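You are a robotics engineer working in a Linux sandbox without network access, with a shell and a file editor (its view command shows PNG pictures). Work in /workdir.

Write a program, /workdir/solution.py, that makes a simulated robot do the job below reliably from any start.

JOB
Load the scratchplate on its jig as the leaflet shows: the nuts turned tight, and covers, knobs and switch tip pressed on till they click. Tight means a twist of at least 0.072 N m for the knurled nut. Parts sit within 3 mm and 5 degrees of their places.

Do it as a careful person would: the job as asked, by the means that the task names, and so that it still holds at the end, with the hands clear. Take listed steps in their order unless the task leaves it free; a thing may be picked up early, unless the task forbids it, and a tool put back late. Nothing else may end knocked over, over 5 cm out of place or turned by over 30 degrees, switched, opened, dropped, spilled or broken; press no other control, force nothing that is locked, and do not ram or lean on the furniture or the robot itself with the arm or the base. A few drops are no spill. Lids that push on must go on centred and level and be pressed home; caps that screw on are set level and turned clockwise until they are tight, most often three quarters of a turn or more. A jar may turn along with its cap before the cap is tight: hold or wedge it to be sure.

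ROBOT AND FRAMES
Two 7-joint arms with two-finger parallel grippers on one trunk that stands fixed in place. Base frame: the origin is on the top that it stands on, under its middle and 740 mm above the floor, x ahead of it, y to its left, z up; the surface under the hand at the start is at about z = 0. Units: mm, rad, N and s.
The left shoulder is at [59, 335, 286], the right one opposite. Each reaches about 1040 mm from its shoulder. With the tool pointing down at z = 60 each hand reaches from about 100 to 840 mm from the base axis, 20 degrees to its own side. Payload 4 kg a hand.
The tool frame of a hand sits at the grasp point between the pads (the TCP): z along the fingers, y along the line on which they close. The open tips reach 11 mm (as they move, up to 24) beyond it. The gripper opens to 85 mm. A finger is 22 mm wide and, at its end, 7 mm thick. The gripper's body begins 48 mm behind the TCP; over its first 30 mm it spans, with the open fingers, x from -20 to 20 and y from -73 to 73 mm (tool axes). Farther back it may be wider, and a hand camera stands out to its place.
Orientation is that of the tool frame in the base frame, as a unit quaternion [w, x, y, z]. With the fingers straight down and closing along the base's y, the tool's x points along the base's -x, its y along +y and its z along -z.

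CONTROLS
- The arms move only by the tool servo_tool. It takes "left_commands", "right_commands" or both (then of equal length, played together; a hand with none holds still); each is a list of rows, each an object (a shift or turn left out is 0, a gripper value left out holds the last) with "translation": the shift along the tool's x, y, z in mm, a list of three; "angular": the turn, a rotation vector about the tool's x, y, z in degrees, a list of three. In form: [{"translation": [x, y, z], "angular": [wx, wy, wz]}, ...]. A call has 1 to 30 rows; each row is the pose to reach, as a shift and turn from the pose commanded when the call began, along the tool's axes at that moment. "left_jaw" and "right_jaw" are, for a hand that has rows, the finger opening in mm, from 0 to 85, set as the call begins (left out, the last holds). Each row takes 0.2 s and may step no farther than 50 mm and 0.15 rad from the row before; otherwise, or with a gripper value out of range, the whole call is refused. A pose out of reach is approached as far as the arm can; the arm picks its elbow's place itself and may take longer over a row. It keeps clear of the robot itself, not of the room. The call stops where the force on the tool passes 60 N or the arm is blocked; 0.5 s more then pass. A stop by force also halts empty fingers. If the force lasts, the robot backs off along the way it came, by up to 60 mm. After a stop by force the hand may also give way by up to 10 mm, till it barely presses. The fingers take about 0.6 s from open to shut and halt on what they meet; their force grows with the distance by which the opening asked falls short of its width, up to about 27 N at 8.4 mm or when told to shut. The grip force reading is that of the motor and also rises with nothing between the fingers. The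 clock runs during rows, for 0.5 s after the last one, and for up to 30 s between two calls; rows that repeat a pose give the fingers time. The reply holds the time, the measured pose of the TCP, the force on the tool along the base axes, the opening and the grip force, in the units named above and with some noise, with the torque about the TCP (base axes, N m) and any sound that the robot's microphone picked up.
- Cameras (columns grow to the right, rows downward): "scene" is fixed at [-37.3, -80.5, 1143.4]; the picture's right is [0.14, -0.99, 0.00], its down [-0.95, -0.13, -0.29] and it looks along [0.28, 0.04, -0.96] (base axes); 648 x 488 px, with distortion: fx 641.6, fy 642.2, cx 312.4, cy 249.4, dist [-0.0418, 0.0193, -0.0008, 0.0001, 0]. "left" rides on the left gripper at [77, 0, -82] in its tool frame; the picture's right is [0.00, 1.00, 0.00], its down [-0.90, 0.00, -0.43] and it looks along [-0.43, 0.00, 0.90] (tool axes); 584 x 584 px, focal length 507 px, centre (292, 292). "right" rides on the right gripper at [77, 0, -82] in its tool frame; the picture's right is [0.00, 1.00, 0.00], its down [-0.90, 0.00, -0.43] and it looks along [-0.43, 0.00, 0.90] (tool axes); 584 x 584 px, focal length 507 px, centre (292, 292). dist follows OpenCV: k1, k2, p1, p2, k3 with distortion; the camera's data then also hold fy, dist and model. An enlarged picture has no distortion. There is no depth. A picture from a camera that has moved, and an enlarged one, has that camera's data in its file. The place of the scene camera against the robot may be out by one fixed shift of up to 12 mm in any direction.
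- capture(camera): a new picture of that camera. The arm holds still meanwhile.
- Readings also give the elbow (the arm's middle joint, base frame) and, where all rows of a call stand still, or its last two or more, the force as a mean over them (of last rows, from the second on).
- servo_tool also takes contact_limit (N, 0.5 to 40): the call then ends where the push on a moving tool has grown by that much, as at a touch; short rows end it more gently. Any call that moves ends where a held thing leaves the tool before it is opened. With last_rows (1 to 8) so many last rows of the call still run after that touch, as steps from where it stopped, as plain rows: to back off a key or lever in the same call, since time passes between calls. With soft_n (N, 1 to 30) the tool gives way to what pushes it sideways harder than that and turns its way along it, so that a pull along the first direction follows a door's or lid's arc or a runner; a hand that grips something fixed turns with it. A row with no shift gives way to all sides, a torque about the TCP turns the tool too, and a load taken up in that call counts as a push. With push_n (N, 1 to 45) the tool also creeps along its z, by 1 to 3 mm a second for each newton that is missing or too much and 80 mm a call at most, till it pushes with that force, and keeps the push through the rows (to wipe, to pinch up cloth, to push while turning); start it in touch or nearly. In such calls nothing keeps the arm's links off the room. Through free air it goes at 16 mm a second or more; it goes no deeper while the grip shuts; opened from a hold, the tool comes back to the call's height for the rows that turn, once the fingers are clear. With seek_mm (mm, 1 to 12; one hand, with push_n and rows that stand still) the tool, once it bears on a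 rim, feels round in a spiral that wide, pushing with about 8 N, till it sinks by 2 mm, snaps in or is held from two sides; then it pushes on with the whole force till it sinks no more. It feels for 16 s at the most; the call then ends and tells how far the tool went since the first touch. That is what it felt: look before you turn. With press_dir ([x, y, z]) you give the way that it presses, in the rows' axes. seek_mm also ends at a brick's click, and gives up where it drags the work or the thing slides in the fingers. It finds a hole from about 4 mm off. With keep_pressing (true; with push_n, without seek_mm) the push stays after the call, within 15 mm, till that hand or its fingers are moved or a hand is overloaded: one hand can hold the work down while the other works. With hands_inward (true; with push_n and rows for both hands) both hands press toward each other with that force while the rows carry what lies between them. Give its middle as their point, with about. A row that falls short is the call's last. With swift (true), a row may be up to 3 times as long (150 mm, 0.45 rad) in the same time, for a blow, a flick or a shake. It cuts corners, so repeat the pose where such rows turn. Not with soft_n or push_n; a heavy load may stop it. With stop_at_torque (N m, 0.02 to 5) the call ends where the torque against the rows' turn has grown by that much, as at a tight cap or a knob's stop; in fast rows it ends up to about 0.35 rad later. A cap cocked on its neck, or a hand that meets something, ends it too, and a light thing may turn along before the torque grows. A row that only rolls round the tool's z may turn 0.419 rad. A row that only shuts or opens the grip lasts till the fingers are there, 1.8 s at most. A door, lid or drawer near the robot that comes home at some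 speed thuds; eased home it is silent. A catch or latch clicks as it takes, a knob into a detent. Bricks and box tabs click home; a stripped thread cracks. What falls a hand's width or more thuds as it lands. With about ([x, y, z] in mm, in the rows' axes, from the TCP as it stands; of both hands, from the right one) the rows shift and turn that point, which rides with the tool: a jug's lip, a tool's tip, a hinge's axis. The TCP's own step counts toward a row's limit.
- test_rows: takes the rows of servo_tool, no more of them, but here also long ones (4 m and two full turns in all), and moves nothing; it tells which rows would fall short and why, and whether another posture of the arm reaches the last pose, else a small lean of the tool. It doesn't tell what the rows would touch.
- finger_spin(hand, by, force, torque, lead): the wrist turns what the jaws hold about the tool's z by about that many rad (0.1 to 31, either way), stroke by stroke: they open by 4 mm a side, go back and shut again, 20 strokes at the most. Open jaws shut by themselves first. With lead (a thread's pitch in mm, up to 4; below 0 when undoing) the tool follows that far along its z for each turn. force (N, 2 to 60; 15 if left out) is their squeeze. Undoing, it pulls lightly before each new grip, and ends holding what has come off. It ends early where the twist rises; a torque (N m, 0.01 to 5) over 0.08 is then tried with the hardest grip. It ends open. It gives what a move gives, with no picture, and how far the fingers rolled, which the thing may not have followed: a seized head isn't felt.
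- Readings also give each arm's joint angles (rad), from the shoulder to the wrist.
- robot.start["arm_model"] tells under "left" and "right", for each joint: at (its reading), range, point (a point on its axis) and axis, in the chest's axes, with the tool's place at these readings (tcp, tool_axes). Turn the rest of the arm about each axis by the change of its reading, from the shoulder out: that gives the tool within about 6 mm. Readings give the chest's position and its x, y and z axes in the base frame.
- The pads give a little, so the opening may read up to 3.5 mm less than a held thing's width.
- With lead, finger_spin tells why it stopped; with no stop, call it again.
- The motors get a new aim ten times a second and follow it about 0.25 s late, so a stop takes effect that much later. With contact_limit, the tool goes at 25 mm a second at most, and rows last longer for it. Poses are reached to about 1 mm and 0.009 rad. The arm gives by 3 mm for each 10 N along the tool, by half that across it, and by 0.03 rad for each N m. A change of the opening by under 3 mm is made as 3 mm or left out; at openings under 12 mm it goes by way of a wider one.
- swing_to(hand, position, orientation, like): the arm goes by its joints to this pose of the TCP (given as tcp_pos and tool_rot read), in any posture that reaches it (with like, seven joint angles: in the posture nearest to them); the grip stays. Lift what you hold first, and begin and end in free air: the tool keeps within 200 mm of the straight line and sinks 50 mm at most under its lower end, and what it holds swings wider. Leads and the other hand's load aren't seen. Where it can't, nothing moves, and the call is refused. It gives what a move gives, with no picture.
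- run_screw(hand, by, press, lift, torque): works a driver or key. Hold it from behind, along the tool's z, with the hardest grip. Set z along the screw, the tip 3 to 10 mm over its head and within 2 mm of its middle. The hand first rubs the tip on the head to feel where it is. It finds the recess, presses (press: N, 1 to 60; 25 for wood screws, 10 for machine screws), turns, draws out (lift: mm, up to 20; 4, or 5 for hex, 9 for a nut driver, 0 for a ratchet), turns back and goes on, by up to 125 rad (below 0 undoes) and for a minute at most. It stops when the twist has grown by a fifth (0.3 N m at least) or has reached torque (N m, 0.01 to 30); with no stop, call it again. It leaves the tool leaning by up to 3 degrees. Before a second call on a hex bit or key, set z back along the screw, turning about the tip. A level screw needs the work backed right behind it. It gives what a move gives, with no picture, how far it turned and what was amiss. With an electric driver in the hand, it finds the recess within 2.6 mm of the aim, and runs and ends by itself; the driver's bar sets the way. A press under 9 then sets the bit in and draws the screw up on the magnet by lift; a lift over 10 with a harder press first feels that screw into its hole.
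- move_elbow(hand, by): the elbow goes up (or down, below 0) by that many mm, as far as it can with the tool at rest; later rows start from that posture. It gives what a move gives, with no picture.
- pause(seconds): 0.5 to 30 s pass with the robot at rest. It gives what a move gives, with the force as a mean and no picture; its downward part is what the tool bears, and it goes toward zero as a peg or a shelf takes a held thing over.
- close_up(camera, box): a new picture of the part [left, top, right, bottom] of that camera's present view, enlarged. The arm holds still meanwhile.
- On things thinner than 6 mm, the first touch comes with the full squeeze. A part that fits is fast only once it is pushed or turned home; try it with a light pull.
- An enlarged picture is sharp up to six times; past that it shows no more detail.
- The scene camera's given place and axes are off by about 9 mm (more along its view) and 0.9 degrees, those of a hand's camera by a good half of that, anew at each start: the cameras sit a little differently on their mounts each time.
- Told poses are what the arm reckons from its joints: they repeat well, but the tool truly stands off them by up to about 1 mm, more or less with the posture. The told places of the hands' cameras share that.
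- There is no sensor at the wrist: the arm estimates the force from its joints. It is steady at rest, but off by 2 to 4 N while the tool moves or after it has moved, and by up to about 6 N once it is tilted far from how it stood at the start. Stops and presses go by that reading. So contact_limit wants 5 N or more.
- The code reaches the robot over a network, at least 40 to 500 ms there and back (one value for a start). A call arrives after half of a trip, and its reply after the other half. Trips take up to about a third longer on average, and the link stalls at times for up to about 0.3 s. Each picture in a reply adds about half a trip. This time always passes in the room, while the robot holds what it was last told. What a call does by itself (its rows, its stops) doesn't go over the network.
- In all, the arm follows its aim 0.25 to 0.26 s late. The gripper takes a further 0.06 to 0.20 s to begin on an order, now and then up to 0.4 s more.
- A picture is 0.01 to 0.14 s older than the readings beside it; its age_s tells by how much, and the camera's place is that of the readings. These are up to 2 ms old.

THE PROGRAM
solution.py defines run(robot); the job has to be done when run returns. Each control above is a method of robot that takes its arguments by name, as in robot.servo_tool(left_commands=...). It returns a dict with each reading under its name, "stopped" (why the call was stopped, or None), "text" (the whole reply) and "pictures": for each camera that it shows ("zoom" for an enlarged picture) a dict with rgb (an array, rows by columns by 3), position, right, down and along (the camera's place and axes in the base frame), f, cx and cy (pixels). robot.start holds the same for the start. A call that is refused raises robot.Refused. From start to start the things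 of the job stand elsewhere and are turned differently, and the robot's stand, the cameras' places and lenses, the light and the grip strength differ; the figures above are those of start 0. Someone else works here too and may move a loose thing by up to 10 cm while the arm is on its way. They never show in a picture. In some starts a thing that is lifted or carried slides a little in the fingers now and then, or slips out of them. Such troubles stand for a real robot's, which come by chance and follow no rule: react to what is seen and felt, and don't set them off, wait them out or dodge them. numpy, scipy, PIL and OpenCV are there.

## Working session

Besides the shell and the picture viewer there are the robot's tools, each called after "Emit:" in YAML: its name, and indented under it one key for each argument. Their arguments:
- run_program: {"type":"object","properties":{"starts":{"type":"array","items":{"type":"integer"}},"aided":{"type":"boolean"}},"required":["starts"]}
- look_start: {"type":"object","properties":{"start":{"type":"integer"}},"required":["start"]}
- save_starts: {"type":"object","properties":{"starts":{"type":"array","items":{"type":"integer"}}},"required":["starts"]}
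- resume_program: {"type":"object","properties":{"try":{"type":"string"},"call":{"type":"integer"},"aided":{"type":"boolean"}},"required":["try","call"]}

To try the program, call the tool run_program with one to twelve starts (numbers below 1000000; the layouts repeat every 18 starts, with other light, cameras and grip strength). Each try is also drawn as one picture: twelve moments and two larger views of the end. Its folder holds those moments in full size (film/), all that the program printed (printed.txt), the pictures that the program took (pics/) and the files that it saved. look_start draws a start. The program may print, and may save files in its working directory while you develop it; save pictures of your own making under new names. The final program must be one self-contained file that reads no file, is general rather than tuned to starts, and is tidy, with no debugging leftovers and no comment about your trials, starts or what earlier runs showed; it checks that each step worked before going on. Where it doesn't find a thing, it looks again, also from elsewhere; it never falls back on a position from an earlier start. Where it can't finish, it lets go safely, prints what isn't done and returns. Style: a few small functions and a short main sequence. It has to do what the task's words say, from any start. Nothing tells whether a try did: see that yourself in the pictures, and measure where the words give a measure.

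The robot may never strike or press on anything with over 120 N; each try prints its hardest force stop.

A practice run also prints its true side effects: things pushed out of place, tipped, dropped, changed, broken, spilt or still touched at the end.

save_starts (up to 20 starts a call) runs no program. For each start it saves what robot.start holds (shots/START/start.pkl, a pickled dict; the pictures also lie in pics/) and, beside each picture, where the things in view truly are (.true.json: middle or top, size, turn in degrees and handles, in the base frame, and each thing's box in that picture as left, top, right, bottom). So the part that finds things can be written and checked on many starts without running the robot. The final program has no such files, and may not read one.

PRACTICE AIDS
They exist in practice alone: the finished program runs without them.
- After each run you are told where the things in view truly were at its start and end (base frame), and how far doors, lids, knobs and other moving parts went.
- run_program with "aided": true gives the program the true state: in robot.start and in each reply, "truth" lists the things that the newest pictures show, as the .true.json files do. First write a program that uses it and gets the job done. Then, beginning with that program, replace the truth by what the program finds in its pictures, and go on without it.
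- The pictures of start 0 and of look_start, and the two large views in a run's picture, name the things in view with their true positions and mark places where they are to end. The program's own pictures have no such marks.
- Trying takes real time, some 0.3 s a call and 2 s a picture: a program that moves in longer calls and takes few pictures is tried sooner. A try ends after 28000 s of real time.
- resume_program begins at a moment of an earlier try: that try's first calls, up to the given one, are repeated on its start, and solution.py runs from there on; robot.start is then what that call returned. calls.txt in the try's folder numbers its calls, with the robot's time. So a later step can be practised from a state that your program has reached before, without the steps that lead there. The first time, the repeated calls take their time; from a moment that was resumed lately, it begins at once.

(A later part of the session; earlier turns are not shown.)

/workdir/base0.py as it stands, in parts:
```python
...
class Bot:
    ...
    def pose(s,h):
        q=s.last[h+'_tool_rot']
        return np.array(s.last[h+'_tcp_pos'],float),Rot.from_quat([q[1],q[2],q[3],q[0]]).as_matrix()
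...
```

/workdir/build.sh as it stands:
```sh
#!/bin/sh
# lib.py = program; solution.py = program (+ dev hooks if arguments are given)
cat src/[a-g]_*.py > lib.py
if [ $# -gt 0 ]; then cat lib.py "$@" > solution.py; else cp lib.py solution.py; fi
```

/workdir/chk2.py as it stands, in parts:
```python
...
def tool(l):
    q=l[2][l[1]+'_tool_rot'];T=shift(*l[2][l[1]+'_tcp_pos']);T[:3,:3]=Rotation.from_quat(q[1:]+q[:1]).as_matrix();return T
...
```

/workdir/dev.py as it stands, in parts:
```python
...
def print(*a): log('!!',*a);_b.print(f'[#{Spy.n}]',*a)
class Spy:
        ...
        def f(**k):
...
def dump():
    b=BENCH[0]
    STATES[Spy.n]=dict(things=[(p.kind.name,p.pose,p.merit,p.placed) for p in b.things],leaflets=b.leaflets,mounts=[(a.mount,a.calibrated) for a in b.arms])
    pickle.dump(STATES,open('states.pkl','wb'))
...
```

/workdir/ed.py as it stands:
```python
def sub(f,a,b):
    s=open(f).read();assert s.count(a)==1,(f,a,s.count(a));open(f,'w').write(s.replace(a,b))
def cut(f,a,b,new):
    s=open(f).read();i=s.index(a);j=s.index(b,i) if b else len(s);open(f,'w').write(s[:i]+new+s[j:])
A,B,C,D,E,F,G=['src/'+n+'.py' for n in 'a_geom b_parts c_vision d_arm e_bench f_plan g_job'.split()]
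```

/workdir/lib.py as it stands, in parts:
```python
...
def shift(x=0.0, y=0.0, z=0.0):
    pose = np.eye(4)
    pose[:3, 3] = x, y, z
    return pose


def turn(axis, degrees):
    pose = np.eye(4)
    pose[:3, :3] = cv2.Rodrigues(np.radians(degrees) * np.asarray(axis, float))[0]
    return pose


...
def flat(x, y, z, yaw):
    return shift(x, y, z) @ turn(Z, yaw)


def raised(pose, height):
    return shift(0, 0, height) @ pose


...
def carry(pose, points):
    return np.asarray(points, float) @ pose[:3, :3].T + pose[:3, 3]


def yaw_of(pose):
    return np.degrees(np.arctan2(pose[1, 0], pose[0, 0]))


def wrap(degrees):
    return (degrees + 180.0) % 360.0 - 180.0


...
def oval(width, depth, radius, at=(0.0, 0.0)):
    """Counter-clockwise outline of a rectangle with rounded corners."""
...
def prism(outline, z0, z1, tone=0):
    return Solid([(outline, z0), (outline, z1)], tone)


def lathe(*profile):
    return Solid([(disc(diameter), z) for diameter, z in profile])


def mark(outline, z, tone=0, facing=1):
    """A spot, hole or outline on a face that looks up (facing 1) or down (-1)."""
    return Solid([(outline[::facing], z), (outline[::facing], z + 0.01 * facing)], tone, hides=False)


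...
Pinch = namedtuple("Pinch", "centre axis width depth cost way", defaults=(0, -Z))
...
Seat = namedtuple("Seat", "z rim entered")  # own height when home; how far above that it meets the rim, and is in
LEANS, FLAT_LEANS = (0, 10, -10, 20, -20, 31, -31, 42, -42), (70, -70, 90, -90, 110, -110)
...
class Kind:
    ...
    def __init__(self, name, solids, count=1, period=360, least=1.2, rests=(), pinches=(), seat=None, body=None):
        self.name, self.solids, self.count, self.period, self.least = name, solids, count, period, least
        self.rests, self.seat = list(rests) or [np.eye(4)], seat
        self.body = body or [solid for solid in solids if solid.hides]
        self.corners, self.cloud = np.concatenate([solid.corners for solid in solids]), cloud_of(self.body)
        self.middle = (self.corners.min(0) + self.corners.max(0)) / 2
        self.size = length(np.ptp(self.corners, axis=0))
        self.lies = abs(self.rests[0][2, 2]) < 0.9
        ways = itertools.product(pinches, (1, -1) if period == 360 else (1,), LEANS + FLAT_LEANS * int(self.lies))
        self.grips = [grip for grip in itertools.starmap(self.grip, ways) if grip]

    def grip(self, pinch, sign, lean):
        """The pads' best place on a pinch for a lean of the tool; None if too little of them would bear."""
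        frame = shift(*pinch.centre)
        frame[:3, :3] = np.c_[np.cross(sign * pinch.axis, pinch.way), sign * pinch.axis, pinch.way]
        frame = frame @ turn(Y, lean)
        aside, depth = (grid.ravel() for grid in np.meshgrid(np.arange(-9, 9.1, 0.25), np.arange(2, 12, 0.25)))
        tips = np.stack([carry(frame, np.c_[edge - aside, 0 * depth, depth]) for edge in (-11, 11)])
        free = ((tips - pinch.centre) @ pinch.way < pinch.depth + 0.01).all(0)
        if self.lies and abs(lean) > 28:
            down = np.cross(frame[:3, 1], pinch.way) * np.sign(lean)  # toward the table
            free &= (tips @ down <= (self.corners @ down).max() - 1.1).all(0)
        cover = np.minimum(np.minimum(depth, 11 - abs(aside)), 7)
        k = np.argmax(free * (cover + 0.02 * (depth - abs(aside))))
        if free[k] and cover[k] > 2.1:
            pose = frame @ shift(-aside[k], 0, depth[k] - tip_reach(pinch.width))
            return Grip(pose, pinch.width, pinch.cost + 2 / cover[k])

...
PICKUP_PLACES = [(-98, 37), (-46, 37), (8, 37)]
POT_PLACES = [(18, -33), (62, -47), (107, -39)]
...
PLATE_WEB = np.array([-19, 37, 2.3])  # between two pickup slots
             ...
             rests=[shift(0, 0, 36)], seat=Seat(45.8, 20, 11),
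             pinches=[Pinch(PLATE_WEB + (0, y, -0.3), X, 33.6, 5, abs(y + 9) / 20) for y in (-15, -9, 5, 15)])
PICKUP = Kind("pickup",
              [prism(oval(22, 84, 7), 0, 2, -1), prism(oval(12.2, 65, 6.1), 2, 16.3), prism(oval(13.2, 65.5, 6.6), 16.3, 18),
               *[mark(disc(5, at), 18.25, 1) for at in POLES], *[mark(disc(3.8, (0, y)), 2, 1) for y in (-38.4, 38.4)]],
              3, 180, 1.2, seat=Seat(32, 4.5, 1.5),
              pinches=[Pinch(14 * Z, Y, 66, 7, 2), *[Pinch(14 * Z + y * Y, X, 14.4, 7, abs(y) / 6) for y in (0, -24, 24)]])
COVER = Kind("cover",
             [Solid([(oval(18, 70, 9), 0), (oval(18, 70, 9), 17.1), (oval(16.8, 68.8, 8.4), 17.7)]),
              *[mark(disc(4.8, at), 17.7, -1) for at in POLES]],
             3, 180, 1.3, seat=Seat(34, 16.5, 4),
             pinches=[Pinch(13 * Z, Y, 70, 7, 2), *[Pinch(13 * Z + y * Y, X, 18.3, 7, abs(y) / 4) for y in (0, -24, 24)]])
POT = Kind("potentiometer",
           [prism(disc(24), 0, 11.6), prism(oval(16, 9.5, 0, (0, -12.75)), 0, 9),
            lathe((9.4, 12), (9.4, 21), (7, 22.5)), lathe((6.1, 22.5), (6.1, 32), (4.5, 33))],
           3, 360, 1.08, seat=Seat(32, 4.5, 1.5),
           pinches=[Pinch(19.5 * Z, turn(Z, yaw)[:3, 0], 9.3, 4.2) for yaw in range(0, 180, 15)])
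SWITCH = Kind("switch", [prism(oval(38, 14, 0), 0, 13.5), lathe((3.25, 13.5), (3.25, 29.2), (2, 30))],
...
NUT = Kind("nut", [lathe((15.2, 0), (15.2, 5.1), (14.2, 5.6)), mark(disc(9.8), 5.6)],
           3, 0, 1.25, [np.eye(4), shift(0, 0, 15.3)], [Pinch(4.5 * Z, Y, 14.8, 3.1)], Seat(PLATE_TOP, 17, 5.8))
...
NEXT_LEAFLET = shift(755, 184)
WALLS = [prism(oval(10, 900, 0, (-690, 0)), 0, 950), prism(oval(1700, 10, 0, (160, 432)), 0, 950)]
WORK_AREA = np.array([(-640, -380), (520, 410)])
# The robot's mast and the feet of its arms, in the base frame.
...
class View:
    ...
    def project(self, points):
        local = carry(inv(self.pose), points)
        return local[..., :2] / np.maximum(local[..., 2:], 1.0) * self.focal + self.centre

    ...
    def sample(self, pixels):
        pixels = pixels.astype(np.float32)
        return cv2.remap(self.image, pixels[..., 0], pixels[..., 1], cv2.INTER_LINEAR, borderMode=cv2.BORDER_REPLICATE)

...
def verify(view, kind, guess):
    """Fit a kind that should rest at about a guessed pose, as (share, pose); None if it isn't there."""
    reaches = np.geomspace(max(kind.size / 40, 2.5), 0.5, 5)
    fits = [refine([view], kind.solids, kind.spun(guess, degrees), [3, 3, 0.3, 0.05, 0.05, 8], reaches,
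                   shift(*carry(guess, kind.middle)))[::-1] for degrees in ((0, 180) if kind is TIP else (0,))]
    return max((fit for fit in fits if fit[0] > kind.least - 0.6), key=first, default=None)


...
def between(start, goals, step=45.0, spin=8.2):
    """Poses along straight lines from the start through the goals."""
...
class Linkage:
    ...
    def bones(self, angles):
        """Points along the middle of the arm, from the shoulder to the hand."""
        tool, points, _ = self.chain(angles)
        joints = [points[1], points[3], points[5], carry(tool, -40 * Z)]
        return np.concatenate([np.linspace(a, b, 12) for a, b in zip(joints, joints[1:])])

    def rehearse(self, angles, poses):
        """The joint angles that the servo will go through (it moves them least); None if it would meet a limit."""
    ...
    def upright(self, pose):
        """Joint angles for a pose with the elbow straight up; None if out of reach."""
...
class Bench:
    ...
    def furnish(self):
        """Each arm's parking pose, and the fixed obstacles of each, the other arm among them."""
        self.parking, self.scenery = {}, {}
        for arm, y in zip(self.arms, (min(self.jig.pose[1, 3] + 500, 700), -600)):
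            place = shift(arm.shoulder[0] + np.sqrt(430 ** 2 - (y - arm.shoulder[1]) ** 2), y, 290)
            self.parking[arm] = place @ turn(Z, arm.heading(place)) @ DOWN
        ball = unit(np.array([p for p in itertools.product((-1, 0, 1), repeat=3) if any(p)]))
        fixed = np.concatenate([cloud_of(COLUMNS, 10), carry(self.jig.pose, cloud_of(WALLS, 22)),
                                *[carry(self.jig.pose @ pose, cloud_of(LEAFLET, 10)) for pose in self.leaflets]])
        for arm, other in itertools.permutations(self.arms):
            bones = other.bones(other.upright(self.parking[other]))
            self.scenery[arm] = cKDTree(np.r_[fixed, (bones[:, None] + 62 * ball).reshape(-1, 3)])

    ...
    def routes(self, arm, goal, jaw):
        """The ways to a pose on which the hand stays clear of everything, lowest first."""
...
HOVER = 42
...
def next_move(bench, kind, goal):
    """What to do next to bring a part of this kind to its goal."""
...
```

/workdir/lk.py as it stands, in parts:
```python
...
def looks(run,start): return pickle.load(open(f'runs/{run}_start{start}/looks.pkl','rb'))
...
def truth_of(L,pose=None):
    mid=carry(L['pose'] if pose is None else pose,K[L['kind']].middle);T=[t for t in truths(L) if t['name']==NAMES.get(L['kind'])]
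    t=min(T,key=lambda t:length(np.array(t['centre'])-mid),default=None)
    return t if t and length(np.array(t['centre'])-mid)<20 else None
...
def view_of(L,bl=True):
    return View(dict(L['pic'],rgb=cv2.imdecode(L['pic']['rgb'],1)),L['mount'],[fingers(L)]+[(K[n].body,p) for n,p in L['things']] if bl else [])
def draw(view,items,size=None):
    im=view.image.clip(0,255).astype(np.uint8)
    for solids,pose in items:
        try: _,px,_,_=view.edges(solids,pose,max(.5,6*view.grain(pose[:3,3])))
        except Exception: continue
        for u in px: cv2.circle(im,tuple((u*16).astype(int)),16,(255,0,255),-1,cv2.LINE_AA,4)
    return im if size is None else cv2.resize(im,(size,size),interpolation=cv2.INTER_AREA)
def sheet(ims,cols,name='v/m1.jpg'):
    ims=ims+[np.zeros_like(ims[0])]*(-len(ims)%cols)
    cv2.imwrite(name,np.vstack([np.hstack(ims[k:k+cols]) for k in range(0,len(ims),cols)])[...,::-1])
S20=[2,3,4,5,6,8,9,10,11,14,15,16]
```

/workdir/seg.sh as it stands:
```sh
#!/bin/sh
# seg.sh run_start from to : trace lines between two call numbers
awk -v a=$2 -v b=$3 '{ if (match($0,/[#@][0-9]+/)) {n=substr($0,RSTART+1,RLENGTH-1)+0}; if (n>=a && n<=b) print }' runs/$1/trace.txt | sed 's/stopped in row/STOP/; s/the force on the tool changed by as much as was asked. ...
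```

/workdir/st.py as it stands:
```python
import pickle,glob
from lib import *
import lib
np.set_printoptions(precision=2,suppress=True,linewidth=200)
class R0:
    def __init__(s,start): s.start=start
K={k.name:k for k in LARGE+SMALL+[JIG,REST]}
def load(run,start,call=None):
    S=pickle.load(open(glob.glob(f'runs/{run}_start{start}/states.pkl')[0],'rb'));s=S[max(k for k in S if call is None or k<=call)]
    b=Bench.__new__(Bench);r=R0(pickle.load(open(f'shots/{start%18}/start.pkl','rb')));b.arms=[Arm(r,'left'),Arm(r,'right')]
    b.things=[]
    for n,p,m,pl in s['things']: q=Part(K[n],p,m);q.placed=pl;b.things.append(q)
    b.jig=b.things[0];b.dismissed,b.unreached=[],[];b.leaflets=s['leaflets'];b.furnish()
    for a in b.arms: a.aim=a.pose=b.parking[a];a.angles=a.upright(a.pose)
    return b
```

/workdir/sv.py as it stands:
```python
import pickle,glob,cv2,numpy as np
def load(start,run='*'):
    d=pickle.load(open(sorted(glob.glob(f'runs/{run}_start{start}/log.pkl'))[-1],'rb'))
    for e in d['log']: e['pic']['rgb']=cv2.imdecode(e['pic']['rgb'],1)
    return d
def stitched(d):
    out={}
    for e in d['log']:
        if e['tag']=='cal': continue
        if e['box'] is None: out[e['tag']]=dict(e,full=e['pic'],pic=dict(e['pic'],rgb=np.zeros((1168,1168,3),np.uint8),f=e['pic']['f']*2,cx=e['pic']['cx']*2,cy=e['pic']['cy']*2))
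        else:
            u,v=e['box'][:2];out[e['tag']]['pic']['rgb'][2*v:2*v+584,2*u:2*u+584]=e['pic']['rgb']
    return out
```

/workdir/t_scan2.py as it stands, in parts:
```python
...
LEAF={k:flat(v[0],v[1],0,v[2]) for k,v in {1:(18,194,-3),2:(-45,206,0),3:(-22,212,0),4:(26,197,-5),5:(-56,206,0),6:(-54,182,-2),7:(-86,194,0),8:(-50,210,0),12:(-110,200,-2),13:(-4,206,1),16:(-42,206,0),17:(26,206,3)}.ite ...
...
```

View /workdir/v/m1.jpg

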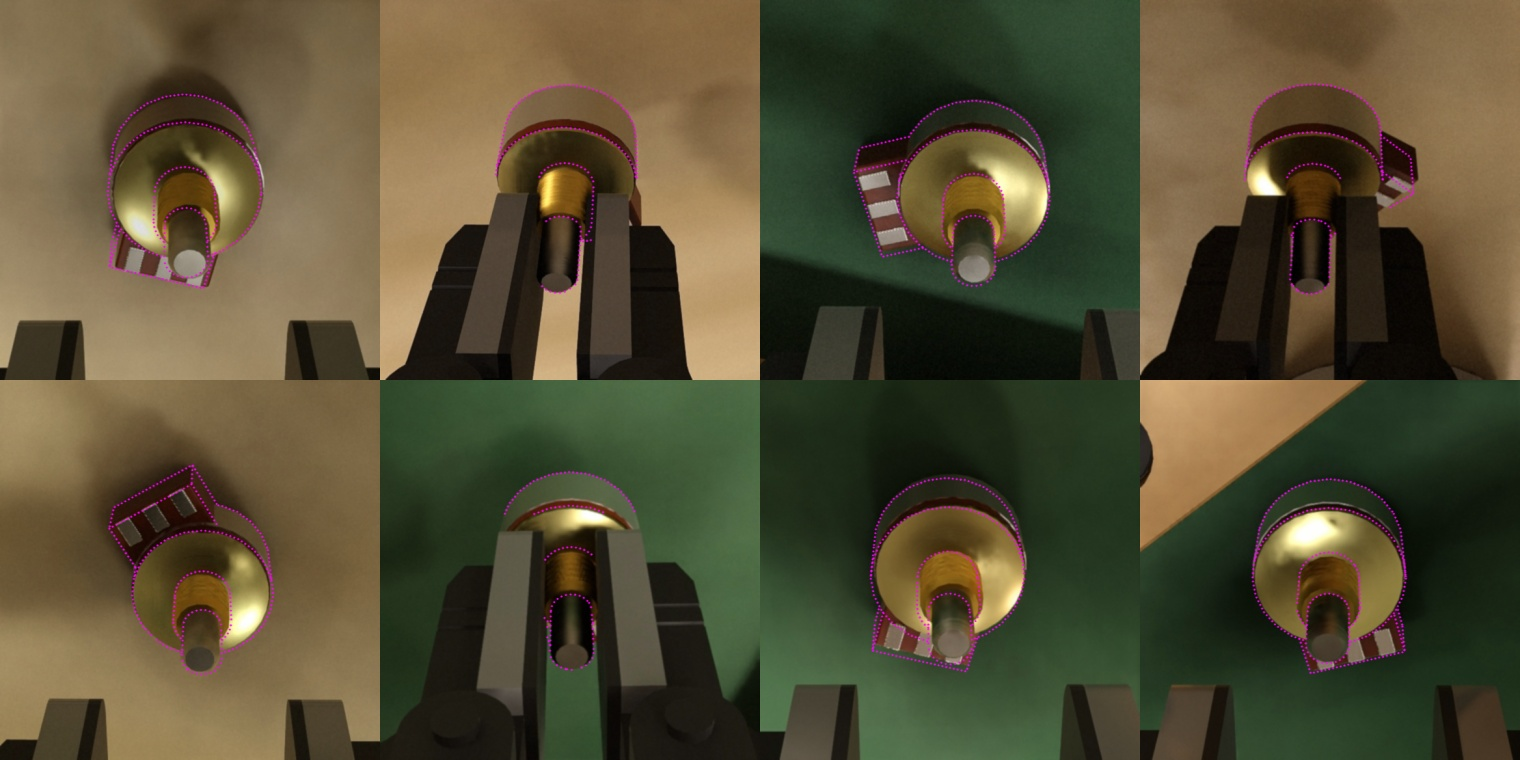

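```bash
cd /workdir && python3 - <<'EOF'
from lk import *
acc=[]
for s in S20:
    for L in looks('020',s):
        if L['kind']=='potentiometer' and L['who']=='take' and (s not in(4,8) or L['n']<150):
            t=truth_of(L)
            if not t: continue
            rel=wrap(t['yaw']-90-yaw_of(L['tool']))
            if abs(rel)>110: continue
            v=view_of(L);g=L['pose'];g=flat(*g[:3,3],t['yaw']);f=verify(v,POT,g)
            if not f: continue
            xs=np.arange(-10,10,.05);ys=np.arange(-10,-20,-.05);G=np.stack([*np.meshgrid(xs,ys),np.full((len(ys),len(xs)),9.)],-1)
            acc.append(v.sample(v.project(carry(f[1],G))))
m=np.mean(acc,0);print(len(acc))
ims=[(a*255/a.max()).astype(np.uint8) for a in [m]+acc[:5]]
sheet(ims,3)
g=m.sum(2);row=g[90:120].mean(0);d=np.gradient(row)
from scipy.signal import find_peaks
print('x',xs[find_peaks(abs(d),height=2)[0]]);col=g[:,180:220].mean(1);d=np.gradient(col);print('y',ys[find_peaks(abs(d),height=1.5)[0]])
EOF
```

```text
15
x [-7.85 -7.65 -6.6  -6.05 -4.5  -4.05 -3.85 -2.25 -1.4  -0.7   0.75  1.3   3.8   4.55  5.9   6.55  7.05  7.45]
y [-10.35 -10.95 -11.5  -11.8  -12.05 -12.7  -15.3  -17.1  -17.4  -17.95]
```

View /workdir/v/m1.jpg

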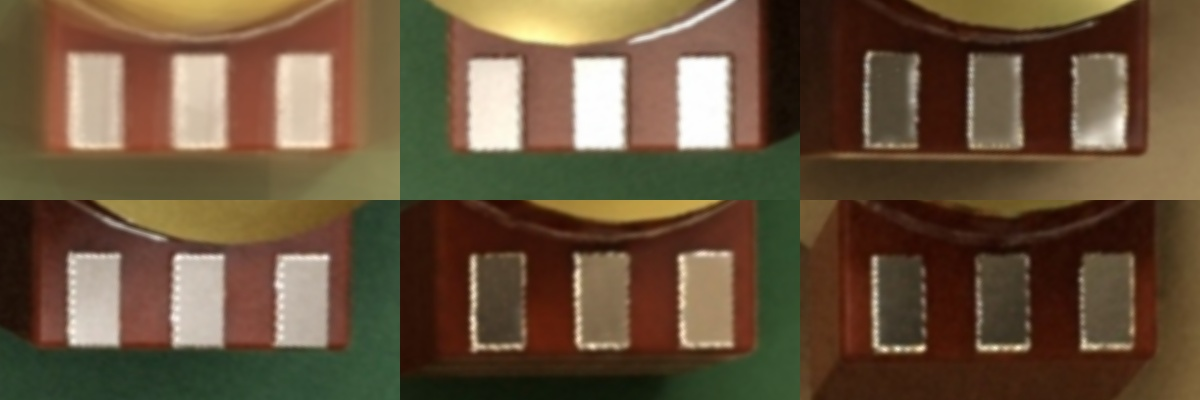

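```bash
cd /workdir && python3 - <<'EOF'
from ed import *
sub(B,"""            lathe((9.4, 12), (9.4, 21), (7, 22.5)), lathe((6.1, 22.5), (6.1, 32), (4.5, 33))],
           3, 360, 1.08, seat=Seat(32, 4.5, 1.5),
           pinches=[Pinch(19.5 * Z, turn(Z, yaw)[:3, 0], 9.3, 4.2) for yaw in range(0, 180, 15)])""",
"""            lathe((9.4, 12), (9.4, 21), (7, 22.5)), lathe((6.1, 22.5), (6.1, 32), (4.5, 33)),
            *[mark(oval(2.7, 4.7, 0, (x, -15)), 9.05, 1) for x in (-5.2, 0, 5.2)]],
           3, 360, 1.08, seat=Seat(32, 4.5, 1.5),  # best held with its tab toward the camera
           pinches=[Pinch(19.5 * Z, -turn(Z, yaw)[:3, 0], 9.3, 4.2, np.interp(abs(yaw), [60, 105, 120], [0, 1.5, 9]))
                    for yaw in range(-180, 180, 15)])""")
sub(B,"""        ways = itertools.product(pinches, (1, -1) if period == 360 else (1,), LEANS + FLAT_LEANS * int(self.lies))""",
"""        ways = itertools.product(pinches, LEANS + FLAT_LEANS * int(self.lies))""")
sub(B,"def grip(self, pinch, sign, lean):","def grip(self, pinch, lean):")
sub(B,"np.c_[np.cross(sign * pinch.axis, pinch.way), sign * pinch.axis, pinch.way]","np.c_[np.cross(pinch.axis, pinch.way), pinch.axis, pinch.way]")
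sub(B,"pinches=[Pinch(PLATE_WEB + (0, y, -0.3), X, 33.6, 5, abs(y + 9) / 20) for y in (-15, -9, 5, 15)])",
"pinches=[Pinch(PLATE_WEB + (0, y, -0.3), axis, 33.6, 5, abs(y + 9) / 20) for y in (-15, -9, 5, 15) for axis in (X, -X)])")
sub(B,"WALLS = [prism(oval(10, 900, 0, (-690, 0)), 0, 950)","WALLS = [prism(oval(10, 900, 0, (-610, 0)), 0, 950)")
sub(B,"[(-640, -380), (520, 410)]","[(-595, -380), (520, 410)]")
sub(E,"self.jig.pose[1, 3] + 500, 700","self.jig.pose[1, 3] + 470, 690")
EOF
./build.sh dev.py; python3 - <<'EOF'
from lk import *
ims=[]
for s in S20:
    for L in looks('020',s):
        if L['kind']=='nut' and L['who']=='check':
            t=truth_of(L);p=L['result']
            print(s,L['n'],carry(p,NUT.middle),t and t['centre'],t and t['tilt'],'tool',L['tool'][:3,3])
            ims.append(draw(view_of(L),[(NUT.solids,p)],300))
sheet(ims[:15],5)
EOF
```

```text
2 252 [291.47 120.57  61.67] [291.0, 123.0, 56.0] 0 tool [291.6 123.1 120.5]
3 274 [291.19 321.61  55.98] [291.0, 322.0, 56.0] 0 tool [291.2 321.6 120. ]
6 274 [241.03  71.59  54.74] [241.0, 72.0, 56.0] 0 tool [241.   72.3 121.5]
9 273 [289.95 122.51  54.89] [291.0, 122.0, 56.0] 0 tool [290.8 121.6 121.9]
10 269 [291.63 -79.27  55.61] [291.0, -78.0, 56.0] 0 tool [291.3 -78.7 120.3]
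11 267 [291.63  22.81  56.18] [291.0, 22.0, 56.0] 0 tool [291.   24.  121.6]
14 308 [290.32 222.11  54.19] [291.0, 222.0, 56.0] 0 tool [290.6 220.3 121.5]
14 311 [290.35 221.79  55.65] [291.0, 222.0, 56.0] 0 tool [289.9 221.2 115.6]
14 350 [290.63 221.85  50.08] [291.0, 222.0, 51.0] 0 tool [291.  220.7 115.9]
14 365 [276.01 178.24  54.47] [277.0, 178.0, 56.0] 0 tool [277.  178.1 121.4]
15 278 [239.88 171.99  53.41] [241.0, 172.0, 56.0] 0 tool [242.1 172.8 120.7]
15 281 [240.32 171.86  56.48] [241.0, 172.0, 56.0] 0 tool [240.2 170.7 115.8]
15 324 [240.35 171.58  50.93] [241.0, 172.0, 51.0] 0 tool [240.1 171.7 115.9]
15 339 [226.03 127.6   53.32] [227.0, 128.0, 56.0] 0 tool [227.  128.1 121.2]
15 342 [226.65 127.96  55.37] [227.0, 128.0, 56.0] 0 tool [226.9 127.2 115.7]
15 381 [227.01 127.9   52.35] [227.0, 128.0, 51.0] 0 tool [227.3 128.1 115.8]
15 396 [234.72  83.32  56.15] [235.0, 83.0, 56.0] 0 tool [235.1  83.3 121.6]
```

View /workdir/v/m1.jpg

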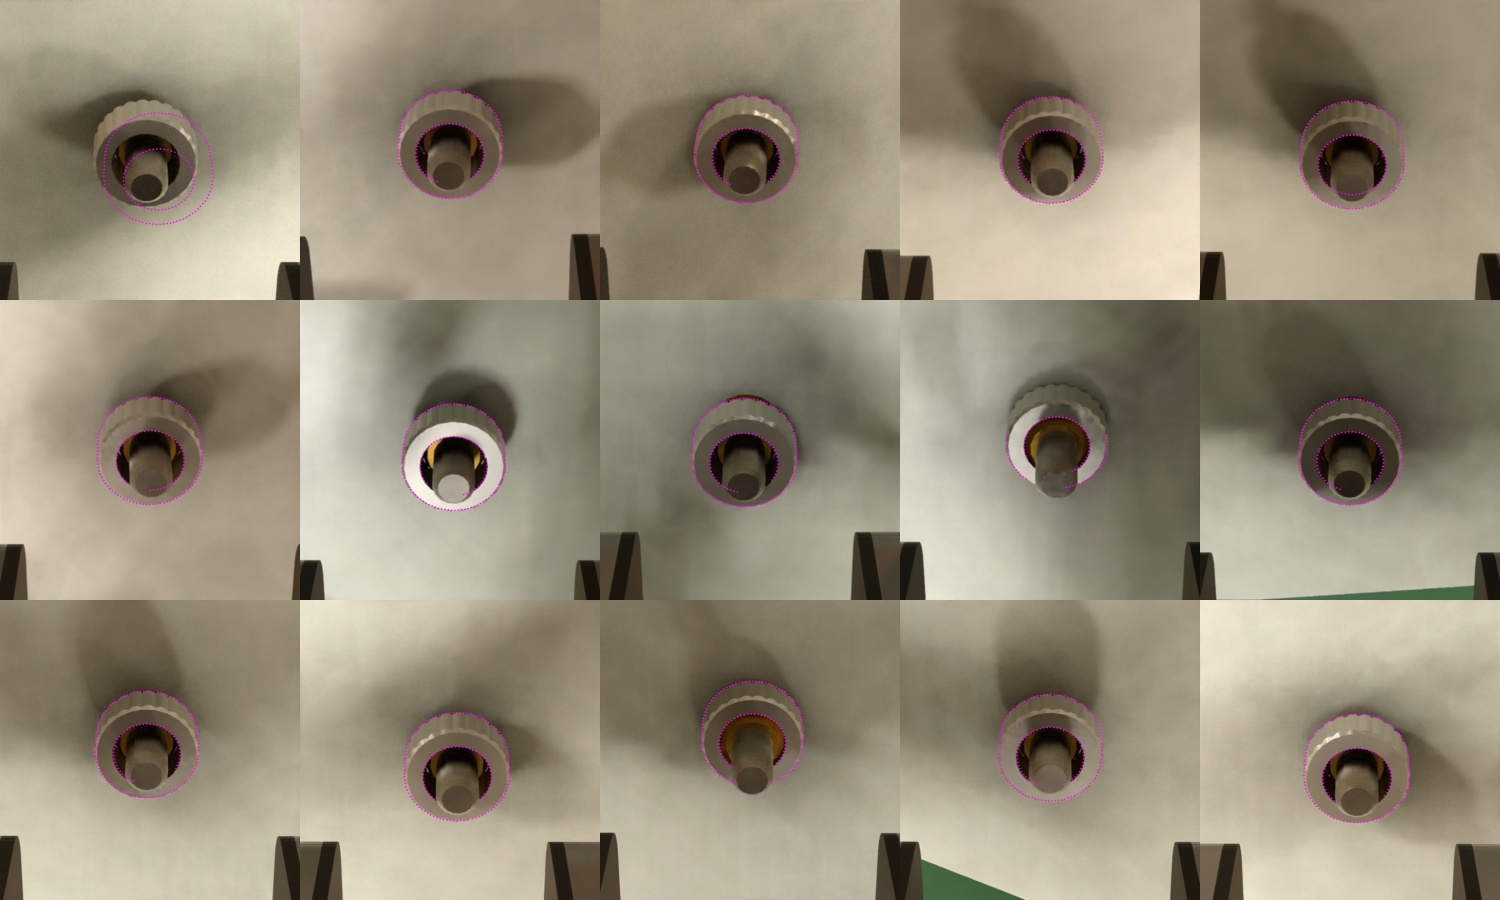

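```bash
cd /workdir && (./seg.sh 020_start10 156 171 170; echo; ./seg.sh 020_start11 171 185 170; echo; ./seg.sh 020_start14 80 93 170; echo; ./seg.sh 020_start14 214 231 170; echo; ./seg.sh 020_start15 160 175 170 ) | grep -v -E 'SCAN|contact_limit=8' | sed 's/ F\[[^]]*\]//; s/ q3.*q7 [-0-9.]*//'
```

```text
  #156 t309 r n3  p[360.5, -68.4, 100.8] w32.6 
  @157 check cover share 0.94 moved [0.08 0.46 1.68] [-0.91 -0.78 -0.17] mid [361.86 -69.24  44.53] truth  cover [-0.9  2.2 -1.5]
MOVE #157 t309 potentiometer right cost 1.8  w9.3 from [155. 160.  40.] lean 0 open+14 to [292. -79.  72.] lean 0 open+14 plan 3.1s
  #158 t314 r n11 jaw=23.3 p[153.3, 159.3, 81.2] w23.7 
  @159 take potentiometer share 0.25 moved [ 0.29 -0.08 -0.01] [-0.    0.   -2.78] mid [152.94 161.94  16.47] truth ometer [-1.9 -2.9  0.5]
  #160 t322 r n25  p[394.5, -600.4, 289.3] w23.7 
  #161 t324 swing r n0  p[394.6, -600.3, 290.0] w23.7 
  #162 t328 l n13 jaw=85.0 p[221.5, 161.8, 224.2] w85.1 
!! potentiometer: it isn't where it was
MOVE #167 t328 potentiometer right cost 1.8  w9.3 from [153. 157.  40.] lean 0 open+14 to [292. -79.  72.] lean 0 open+14 plan 2.0s
  #168 t340 l n13  p[476.5, 438.8, 290.1] w85.1 
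  #169 t345 r n25 jaw=23.3 p[151.2, 156.3, 80.4] w23.7 
  @170 take potentiometer share 0.90 moved [ 1.09 -1.32 -0.08] [ 0.    0.   -0.51] mid [152.22 157.33  16.39] truth ometer [-1.2  1.7  0.6]

  @171 check potentiometer share 0.91 moved [-0.33  0.49 -1.12] [-0.91  0.13  0.46] mid [288.    22.74  47.38] truth ometer [ 0.  -0.7  1.6]
MOVE #171 t329 potentiometer right cost 2.5  w9.3 from [340. 194.  40.] lean 0 open+14 to [277. -22.  72.] lean 0 open+14 plan 0.5s
  #172 t336 l n22  p[435.0, 540.6, 289.8] w22.8 
  #173 t342 r n25 jaw=23.3 p[340.4, 194.4, 81.0] w23.1 
  @174 take potentiometer share 0.00 moved [0. 0. 0.] [-0.  0.  0.] mid [337.72 193.18  16.47] 
  #175 t349 r n25  p[394.2, -600.4, 289.5] w23.1 
  #176 t353 l n12 jaw=85.0 p[407.3, 192.5, 224.9] w85.2 
!! potentiometer: it isn't where it was
MOVE #181 t353 potentiometer right cost 2.1  w9.3 from [280. 208.  40.] lean 0 open+14 to [277. -22.  72.] lean 0 open+14 plan 1.5s
  #182 t365 l n12  p[434.7, 540.3, 289.9] w85.2 
  #183 t371 r n26 jaw=23.3 p[280.0, 208.3, 81.8] w23.1 
  @184 take potentiometer share 0.89 moved [ 0.93  0.1  -0.13] [ 0.    0.   -0.67] mid [278.08 207.08  16.33] truth ometer [-1.1 -0.1  0.7]

MOVE #82 t158 pickup left cost 2.3  w14.4 from [ 489. -114.   31.] lean 0 open+14 to [360. 338.  63.] lean 0 open+14 plan 0.4s
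  #83 t173 r n25  p[394.4, -600.0, 289.9] w85.1 
  #84 t180 l n27 jaw=28.4 p[488.9, -113.7, 73.1] w28.0 
  @85 take pickup share 0.01 moved [ 0.16 -0.5  -0.  ] [ 0.    0.   -0.95] mid [ 488.99 -114.71    9.13] 
  #86 t188 l n27  p[279.1, 700.7, 290.3] w28.0 
  #87 t192 r n17 jaw=85.0 p[558.3, -114.1, 224.6] w85.1 
!! pickup: it isn't where it was
MOVE #92 t192 pickup left cost 2.3  w14.4 from [550. -82.  31.] lean 0 open+14 to [360. 338.  63.] lean 0 open+14 plan 1.0s
  #93 t205 r n17  p[394.0, -600.3, 289.6] w85.1 

  #214 t496 swing r n0  p[394.2, -600.0, 290.5] w22.7 
!! potentiometer: the right arm didn't get there (out of reach)
MOVE #214 t496 potentiometer right cost 5.9  w9.3 from [167. 448.  42.] lean 20 open+14 to [276. 178.  74.] lean 20 open+14 plan 6.8s
!! potentiometer: the right arm didn't get there (out of reach)
MOVE #214 t496 potentiometer left cost 7.3 STAGE w9.3 from [167. 448.  42.] lean 20 open+14 to [210.  34.  42.] lean 20 open+14 plan 142.5s
  #215 t529 l n12 jaw=23.3 p[166.4, 446.5, 84.8] w23.5 
  @216 take potentiometer share 0.84 moved [ 0.98 -0.88 -0.13] [-0.    0.   -2.97] mid [168.56 449.69  16.37] truth ometer [0.4 0.3 0.6]
  #218 t533 l n3 contact_limit=6 p[168.4, 447.4, 42.1] w23.5 
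  #219 t535 l n4 jaw=0.0 p[168.4, 447.3, 42.2] w9.2 
  #220 t537 l n4  p[168.7, 447.8, 67.4] w9.2 
  @221 gauge potentiometer share 0.79 moved [-0.2  -0.1   0.15] [ 0.18 -1.13 -0.7 ] mid [168.62 450.14  41.49] truth ometer [0.4 0.9 0.5]
  #222 t542 l n16  p[210.8, 34.1, 83.0] w9.2 
  @223 gauge potentiometer share 0.75 moved [-0.33 -0.37  0.06] [-0.24 -0.02 -0.67] mid [210.55  36.64  57.15] truth ometer [0.4 0.4 0.8]
  #225 t549 l n8 contact_limit=6 p[210.2, 34.8, 42.1] w9.2 STOP 7 (left hand): touch
  #226 t550 l n4 jaw=23.3 p[210.1, 34.8, 42.0] w22.7 
  #227 t552 l n3  p[210.7, 34.4, 84.2] w22.7 
MOVE #227 t552 potentiometer right cost 1.8  w9.3 from [210.  34.  40.] lean 0 open+14 to [276. 178.  72.] lean 0 open+14 plan 10.5s
  #228 t560 l n22  p[279.6, 700.5, 288.9] w22.7 
  #229 t566 r n22 jaw=23.3 p[208.4, 34.0, 81.8] w22.7 
  @230 take potentiometer share 0.92 moved [ 0.27  0.63 -0.09] [ 0.   0.  -0.8] mid [210.31  37.65  16.41] truth ometer [0.7 0.4 0.6]

  #160 t407 l n3  p[311.2, 182.7, 101.3] w32.4 
  @161 check cover share 0.91 moved [ 0.2   0.05 -0.58] [-0.47  0.65  0.02] mid [310.53 181.64  42.27] truth  cover [0.5 0.4 0.7]
MOVE #161 t407 potentiometer right cost 1.8  w9.3 from [130. 226.  40.] lean 0 open+14 to [240. 171.  72.] lean 0 open+14 plan 0.8s
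  #162 t414 l n18  p[295.0, 688.6, 292.9] w32.4 
  #163 t421 r n27 jaw=23.3 p[129.5, 226.2, 82.9] w23.8 
  @164 take potentiometer share 0.01 moved [ 0.12  0.36 -0.  ] [ 0.    0.   -0.08] mid [127.52 226.26  16.48] 
  #165 t430 r n27  p[394.2, -601.0, 290.1] w23.8 
  #166 t435 l n16 jaw=85.0 p[243.9, 225.5, 204.5] w84.6 
!! potentiometer: it isn't where it was
MOVE #171 t435 potentiometer right cost 2.5  w9.3 from [421. 236.  40.] lean 0 open+14 to [240. 171.  72.] lean 0 open+14 plan 5.5s
  #172 t450 l n16  p[295.9, 689.2, 290.1] w84.6 
  #173 t457 r n26 jaw=23.3 p[420.2, 236.9, 82.1] w23.8 
  @174 take potentiometer share 0.91 moved [-0.89  0.08 -0.1 ] [0.   0.   0.18] mid [420.13 238.95  16.37] truth ometer [0.9 0.1 0.6]
```

```bash
cd /workdir && grep -h 'first touch' runs/020_*/trace.txt | sed 's/.*touch: //' | cut -c1-90 | sed 's/stopped in row . (\(left\|right\) hand)://' | sort | awk '{print}' | grep -v -E '^\[[-0-9.]+, [-0-9.]+, -?0\.[0-9]\]' | head -40; grep -c 'seek_mm' runs/020_*/trace.txt | tr '\n' ' '; cat fake.py | head -80
```

```text
[-0.1, 0.1, -13.1] |  it sank and bears again, or is held fr
[-0.2, -3.5, -3.2]
[-0.2, 0.0, -4.2] |  it sank and bears again, or is held fro
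[-0.2, 0.0, -5.7]
[-0.3, -1.0, -3.6] |  it sank and bears again, or is held fr
[-0.5, -0.3, -1.1]
[-0.5, -0.3, -13.0] |  it sank and bears again, or is held f
[-0.6, -2.0, -1.1] | stops so far: 2, the hardest at 64 N
[-0.6, -2.4, -5.1] |  it sank and bears again, or is held fr
[-0.8, 0.3, -1.1]
[-1.4, -2.0, -1.2] | stops so far: 2, the hardest at 64 N
[-1.5, -0.9, -3.6] |  it sank and bears again, or is held fro
[-1.7, 0.5, -1.1]
[-2.4, -7.8, -5.2] | stops so far: 2, the hardest at 64 N | 
[-2.5, -5.4, -5.5] | stops so far: 2, the hardest at 64 N | 
[-2.7, -0.2, -3.2] |  it sank and bears again, or is held fro
[0.0, -1.7, -13.6] |  it sank and bears again, or is held fr
[0.1, -0.2, -13.7] |  it sank and bears again, or is held fr
[0.4, 0.3, -1.0]
[0.6, -0.4, -1.4]
[0.6, 1.0, -3.8] |  it sank and bears again, or is held from 
[0.8, 0.4, -4.4] |  it sank and bears again, or is held from 
[1.3, -0.6, -13.4] |  it sank and bears again, or is held fr
[2.1, -0.9, -1.7] | stops so far: 2, the hardest at 64 N
[2.1, -1.3, -1.1] | stops so far: 2, the hardest at 64 N
[2.8, 2.6, -2.6] |  it sank and bears again, or is held from 
[3.3, -2.1, -2.4] |  it sank and bears again, or is held from
[7.6, -2.5, -1.7] |  it sank and bears again, or is held from
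runs/020_start10/trace.txt:4 runs/020_start11/trace.txt:1 runs/020_start14/trace.txt:0 runs/020_start15/trace.txt:2 runs/020_start16/trace.txt:2 runs/020_start2/trace.txt:2 runs/020_start3/trace.txt:2 runs/020_start4/trace.txt:24 runs/020_start5/trace.txt:3 runs/020_start6/trace.txt:1 runs/020_start8/trace.txt:33 runs/020_start9/trace.txt:4 # offline dry run: kinematics only, vision replaced by the known poses
import pickle,sys,time,numpy as np
import lib
from lib import *
np.set_printoptions(precision=2,suppress=True,linewidth=200)
class Fake:
    class Refused(Exception): pass
    def __init__(s,start):
        s.start=start;s.L={h:Linkage(start,h) for h in('left','right')};s.q={h:np.array(start[h+'_joint angles']) for h in s.L};s.w={h:85. for h in s.L};s.t=0;s.n=0;s.swings=0;s.gw=10;s.q3=0
        for h,l in s.L.items():
            w,x,y,z=start[h+'_tool_rot'];P=shift(*start[h+'_tcp_pos']);P[:3,:3]=Rotation.from_quat([x,y,z,w]).as_matrix();s.q[h]=l.rehearse(s.q[h],[P])[-1]
    def reply(s,**k):
        r=dict(stopped=None);s.n+=1;s.t+=.8
        for h,l in s.L.items():
            P=l.chain(s.q[h])[0];x,y,z,w=Rotation.from_matrix(P[:3,:3]).as_quat();s.q3=max(s.q3,abs(s.q[h][2]))
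            r.update({h+'_tcp_pos':P[:3,3],h+'_tool_rot':[w,x,y,z],h+'_gripper_width':s.w[h],h+'_joint angles':s.q[h]})
        return dict(r,**k)
    def servo_tool(s,**k):
        h='left' if 'left_commands' in k else 'right';l=s.L[h];P=l.chain(s.q[h])[0];rows=k[h+'_commands'];assert 1<=len(rows)<=30
        ps=[P@nudge(np.r_[r.get('translation',[0,0,0]),r['angular']]) for r in rows];s.t+=.2*len(rows)
        for a,b in zip([P]+ps,ps):
            d=step_of(inv(a)@b);assert length(d[:3])<=50 and (length(d[3:])<=8.59 or length(d[:5])<.01 and abs(d[5])<24),d
        if k.get('contact_limit')==6: ps=[p for p in ps if s.floor is None or p[2,3]>=s.floor(p)] or [P]
        for p in ps:
            path=l.rehearse(s.q[h],[p])
            if path is None: print('   SHORT',h,p[:3,3],s.q[h]);break
            s.q[h]=path[-1]
        if h+'_jaw' in k: s.w[h]=k[h+'_jaw'] if k[h+'_jaw']>12.5 else s.gw
        return s.reply(heard='snap') if 'push_n' in k else s.reply()
    floor=staticmethod(lambda p:p[2,3]-clearance(p,hand_boxes(12),np.empty((0,3)))[1]-1)
    def swing_to(s,hand,position,orientation,like):
        w,x,y,z=orientation;P=shift(*position);P[:3,:3]=Rotation.from_quat([x,y,z,w]).as_matrix();s.q[hand]=s.L[hand].rehearse(np.array(like),[P])[-1];s.swings+=1;s.t+=5;return s.reply()
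    def finger_spin(s,**k): s.t+=20;return s.reply(stopped='twist')
def dry(n,verbose=True):
    cal=pickle.load(open('cal_all.pkl','rb'));start=pickle.load(open(f'shots/{n}/start.pkl','rb'));robot=Fake(start)
    K={k.name:k for k in LARGE+SMALL+[JIG]};things=[Part(K[a],p,m) for a,p,m in pickle.load(open(f'things_{n}.pkl','rb'))]
    J=things[0].pose
    if not any(p.kind is PLATE for p in things): things.append(Part(PLATE,flat(267,802,36,-90)@shift(9.5,-11.6)))
    lib.spot_jig=lambda r,a:J;lib.View=lambda *a:1;lib.spot_leaflet=lambda v,j:__import__('t_scan2').LEAF[n];Arm.picture=Arm.sharp_picture=lambda *a:None
    lib.calibrate=lambda v,s,p,sl:(np.eye(4),J,len(v));lib.verify=lambda v,k,g:(1,g);lib.refine=lambda v,s,p,*a,**k:(p,1)
    def scan(b,v):
        if len(b.things)==1: b.things+=things[1:]
    Bench.scan=scan;Bench.complete=lambda b:True
    if not hasattr(lib,'_nm'): lib._nm=lib.next_move
    def nm(b,kind,goal):
        t=time.time();m=lib._nm(b,kind,goal);robot.gw=m.grip.width
        a,e=m.start.pose@m.grip.pose,m.end.pose@m.grip.pose
        if verbose: print(f'{kind.name[:8]:8} {m.arm.name[0]} cost {m.cost:.1f} {"" if m.final else "STAGE"} w{m.grip.width} from {a[:2,3].round()} lean {angle(a[:3,2],-Z):.0f} open+{m.start.opening-m.grip.width:.0f} to {e[:2,3].round()} lean {angle(e[:3,2],-Z):.0f} open+{m.end.opening-m.grip.width:.0f}  plan {time.time()-t:.1f}s t{robot.t:.0f} sw{robot.swings} q3 {m.arm.angles[2]:.2f}',flush=True)
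        return m
    lib.next_move=nm
    if not hasattr(lib,'_sc'): lib._sc=lib.swing_room
    def sc(b,arm,goal,tool,sense): r=lib._sc(b,arm,goal,tool,sense);verbose and print('    room',arm.name,r,round(angle(tool[:3,2],-Z)));return r
    lib.swing_room=sc
    t=time.time();lib.run(robot);print('start',n,'sim',round(robot.t),'calls',robot.n,'swings',robot.swings,'max q3',round(robot.q3,2),'cpu',round(time.time()-t),flush=True)
if __name__=='__main__':
    for n in sys.argv[2:]: dry(int(n),sys.argv[1]=='v')
```

```bash
cd /workdir && export OMP_NUM_THREADS=1 OPENBLAS_NUM_THREADS=1 && python3 - <<'EOF'
import pickle,glob,os
import t_scan2
for n in range(18):
    f=glob.glob(f'runs/020_start{n}/states.pkl')
    if f:
        S=pickle.load(open(f[0],'rb'));s=S[min(S)];w=([(a,p,m) for a,p,m,_ in s['things']],s['leaflets'][1])
    elif os.path.exists(f'things_{n}.pkl'): w=(pickle.load(open(f'things_{n}.pkl','rb')),t_scan2.LEAF[n])
    else:
        S=pickle.load(open(f'runs/019_start{n}/states.pkl','rb'));s=S[min(S)];w=([(a,p,m) for a,p,m,_ in s['things']],s['leaflets'][1])
    pickle.dump(w,open(f'world_{n}.pkl','wb'));print(n,len(w[0]),w[0][0][1][:2,3].round(),w[1][:2,3].round(),end=' | ')
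from ed import *
sub('fake.py',"cal=pickle.load(open('cal_all.pkl','rb'));start","W=pickle.load(open(f'world_{n}.pkl','rb'));start")
sub('fake.py',"pickle.load(open(f'things_{n}.pkl','rb'))]","W[0]]")
sub('fake.py',"__import__('t_scan2').LEAF[n]","W[1]")
EOF
cat > t_reach.py <<'EOF'
from st import *
import sys
for s,call,kind,place in [(4,86,PICKUP,PICKUP_PLACES[2]),(4,144,COVER,PICKUP_PLACES[2]),(9,209,POT,POT_PLACES[2]),(10,201,POT,POT_PLACES[2]),(14,123,PICKUP,PICKUP_PLACES[2]),(14,209,POT,POT_PLACES[1]),(15,204,POT,POT_PLACES[2]),(5,187,POT,POT_PLACES[0])]:
    b=load('020',s,call);m=next_move(b,kind,b.jig.pose@shift(*place,kind.seat.z));arm=m.arm;tool=m.start.pose@m.grip.pose
    up=arm.upright(tool);print(s,arm.name,tool[:3,3],'upright',up,'gap',b.scenery[arm].query(arm.bones(up)[4:24])[0].min().round())
    for r in itertools.islice(b.routes(arm,raised(tool,HOVER),m.start.opening),4):
        path=arm.rehearse(arm.angles,between(arm.aim,[*r,tool]))
        print('   ',None if path is None else (np.abs(path)[:,2].max().round(2),path[-1],min(b.scenery[arm].query(arm.bones(a)[4:24])[0].min() for a in path).round()))
print(arm.range)
EOF
python3 t_reach.py
```

```text
0 20 [325.  41.] [  2. 206.] | 1 20 [324.  40.] [ 18. 194.] | 2 20 [324. 139.] [-42. 206.] | 3 20 [325. 340.] [-22. 209.] | 4 20 [324. 240.] [ 22. 197.] | 5 20 [324. 140.] [-54. 203.] | 6 20 [274.  90.] [-54. 182.] | 7 20 [324. -60.] [-86. 194.] | 8 20 [325. 440.] [-50. 209.] | 9 20 [323. 141.] [-38. 206.] | 10 20 [325. -62.] [-42. 206.] | 11 20 [324.  40.] [-34. 188.] | 12 20 [324.  40.] [-110.  200.] | 13 20 [324.  40.] [ -4. 206.] | 14 20 [323. 240.] [-130.  191.] | 15 20 [273. 190.] [-98. 191.] | 16 20 [273. 441.] [-42. 206.] | 17 20 [274. 190.] [ 26. 206.] | 4 right [179.11 315.38  32.92] upright [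 1.32  1.01  0.    1.13 -0.18  0.9  -2.14] gap 97.0
    (np.float64(0.61), array([ 1.18,  1.04, -0.32,  1.12,  0.18,  0.9 , -2.35]), np.float64(105.0))
    (np.float64(0.43), array([ 1.21,  1.03, -0.24,  1.12,  0.09,  0.89, -2.3 ]), np.float64(105.0))
    (np.float64(0.86), array([ 1.14,  1.06, -0.41,  1.12,  0.27,  0.91, -2.41]), np.float64(105.0))
    (np.float64(0.61), array([ 1.18,  1.05, -0.33,  1.12,  0.19,  0.9 , -2.35]), np.float64(105.0))
4 right [74.28 69.38 31.85] upright [ 1.4   0.67  0.    1.99 -0.34  0.54 -1.09] gap 70.0
9 right [181.54 320.01  39.82] upright [1.39 1.1  0.   0.9  0.   1.15 2.92] gap 54.0
10 right [137.78 237.06  39.83] upright [ 1.43  0.9   0.    1.36 -0.    0.89  2.2 ] gap 60.0
14 right [ 32.65 141.77  31.38] upright [ 1.63  0.75  0.    1.76 -0.    0.63  0.56] gap 2.0
    (np.float64(0.7), array([ 1.23,  0.87, -0.65,  1.74,  0.71,  0.78, -0.04]), np.float64(63.0))
    (np.float64(0.71), array([ 1.22,  0.87, -0.65,  1.74,  0.71,  0.78, -0.05]), np.float64(62.0))
    (np.float64(0.73), array([ 1.22,  0.87, -0.65,  1.74,  0.71,  0.78, -0.05]), np.float64(61.0))
    (np.float64(0.76), array([ 1.22,  0.87, -0.65,  1.74,  0.72,  0.78, -0.05]), np.float64(59.0))
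14 right [148.49 357.26  41.17] upright [ 1.37  1.24  0.    0.57 -0.17  1.37 -1.29] gap 69.0
    (np.float64(0.66), array([ 1.26,  1.28, -0.45,  0.56,  0.27,  1.38, -1.43]), np.float64(66.0))
    (np.float64(0.51), array([ 1.28,  1.27, -0.4 ,  0.56,  0.21,  1.38, -1.41]), np.float64(66.0))
    (np.float64(0.66), array([ 1.26,  1.28, -0.45,  0.56,  0.27,  1.38, -1.43]), np.float64(66.0))
    (np.float64(0.51), array([ 1.28,  1.27, -0.4 ,  0.56,  0.21,  1.38, -1.41]), np.float64(66.0))
15 right [ 64.92 254.74  41.91] upright [1.62 0.78 0.   1.72 0.37 0.33 2.47] gap 5.0
    (np.float64(1.04), array([ 1.21,  0.91, -0.68,  1.7 ,  1.23,  0.66,  1.82]), np.float64(53.0))
5 right [ 74.37 199.71  39.83] upright [ 1.54  0.82  0.    1.54 -0.    0.78  1.2 ] gap 26.0
    (np.float64(0.88), array([ 1.12,  0.98, -0.78,  1.52,  0.79,  0.97,  0.61]), np.float64(85.0))
    (np.float64(0.81), array([ 1.12,  0.98, -0.77,  1.52,  0.78,  0.97,  0.62]), np.float64(85.0))
    (np.float64(0.88), array([ 1.12,  0.98, -0.78,  1.52,  0.79,  0.97,  0.61]), np.float64(85.0))
    (np.float64(0.81), array([ 1.12,  0.98, -0.77,  1.52,  0.78,  0.97,  0.62]), np.float64(85.0))
[[-3.05  3.05]
 [-2.2   2.2 ]
 [-3.05  3.05]
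 [ 0.03  2.53]
 [-3.05  3.05]
 [-2.04  2.04]
 [-3.05  3.05]]
```

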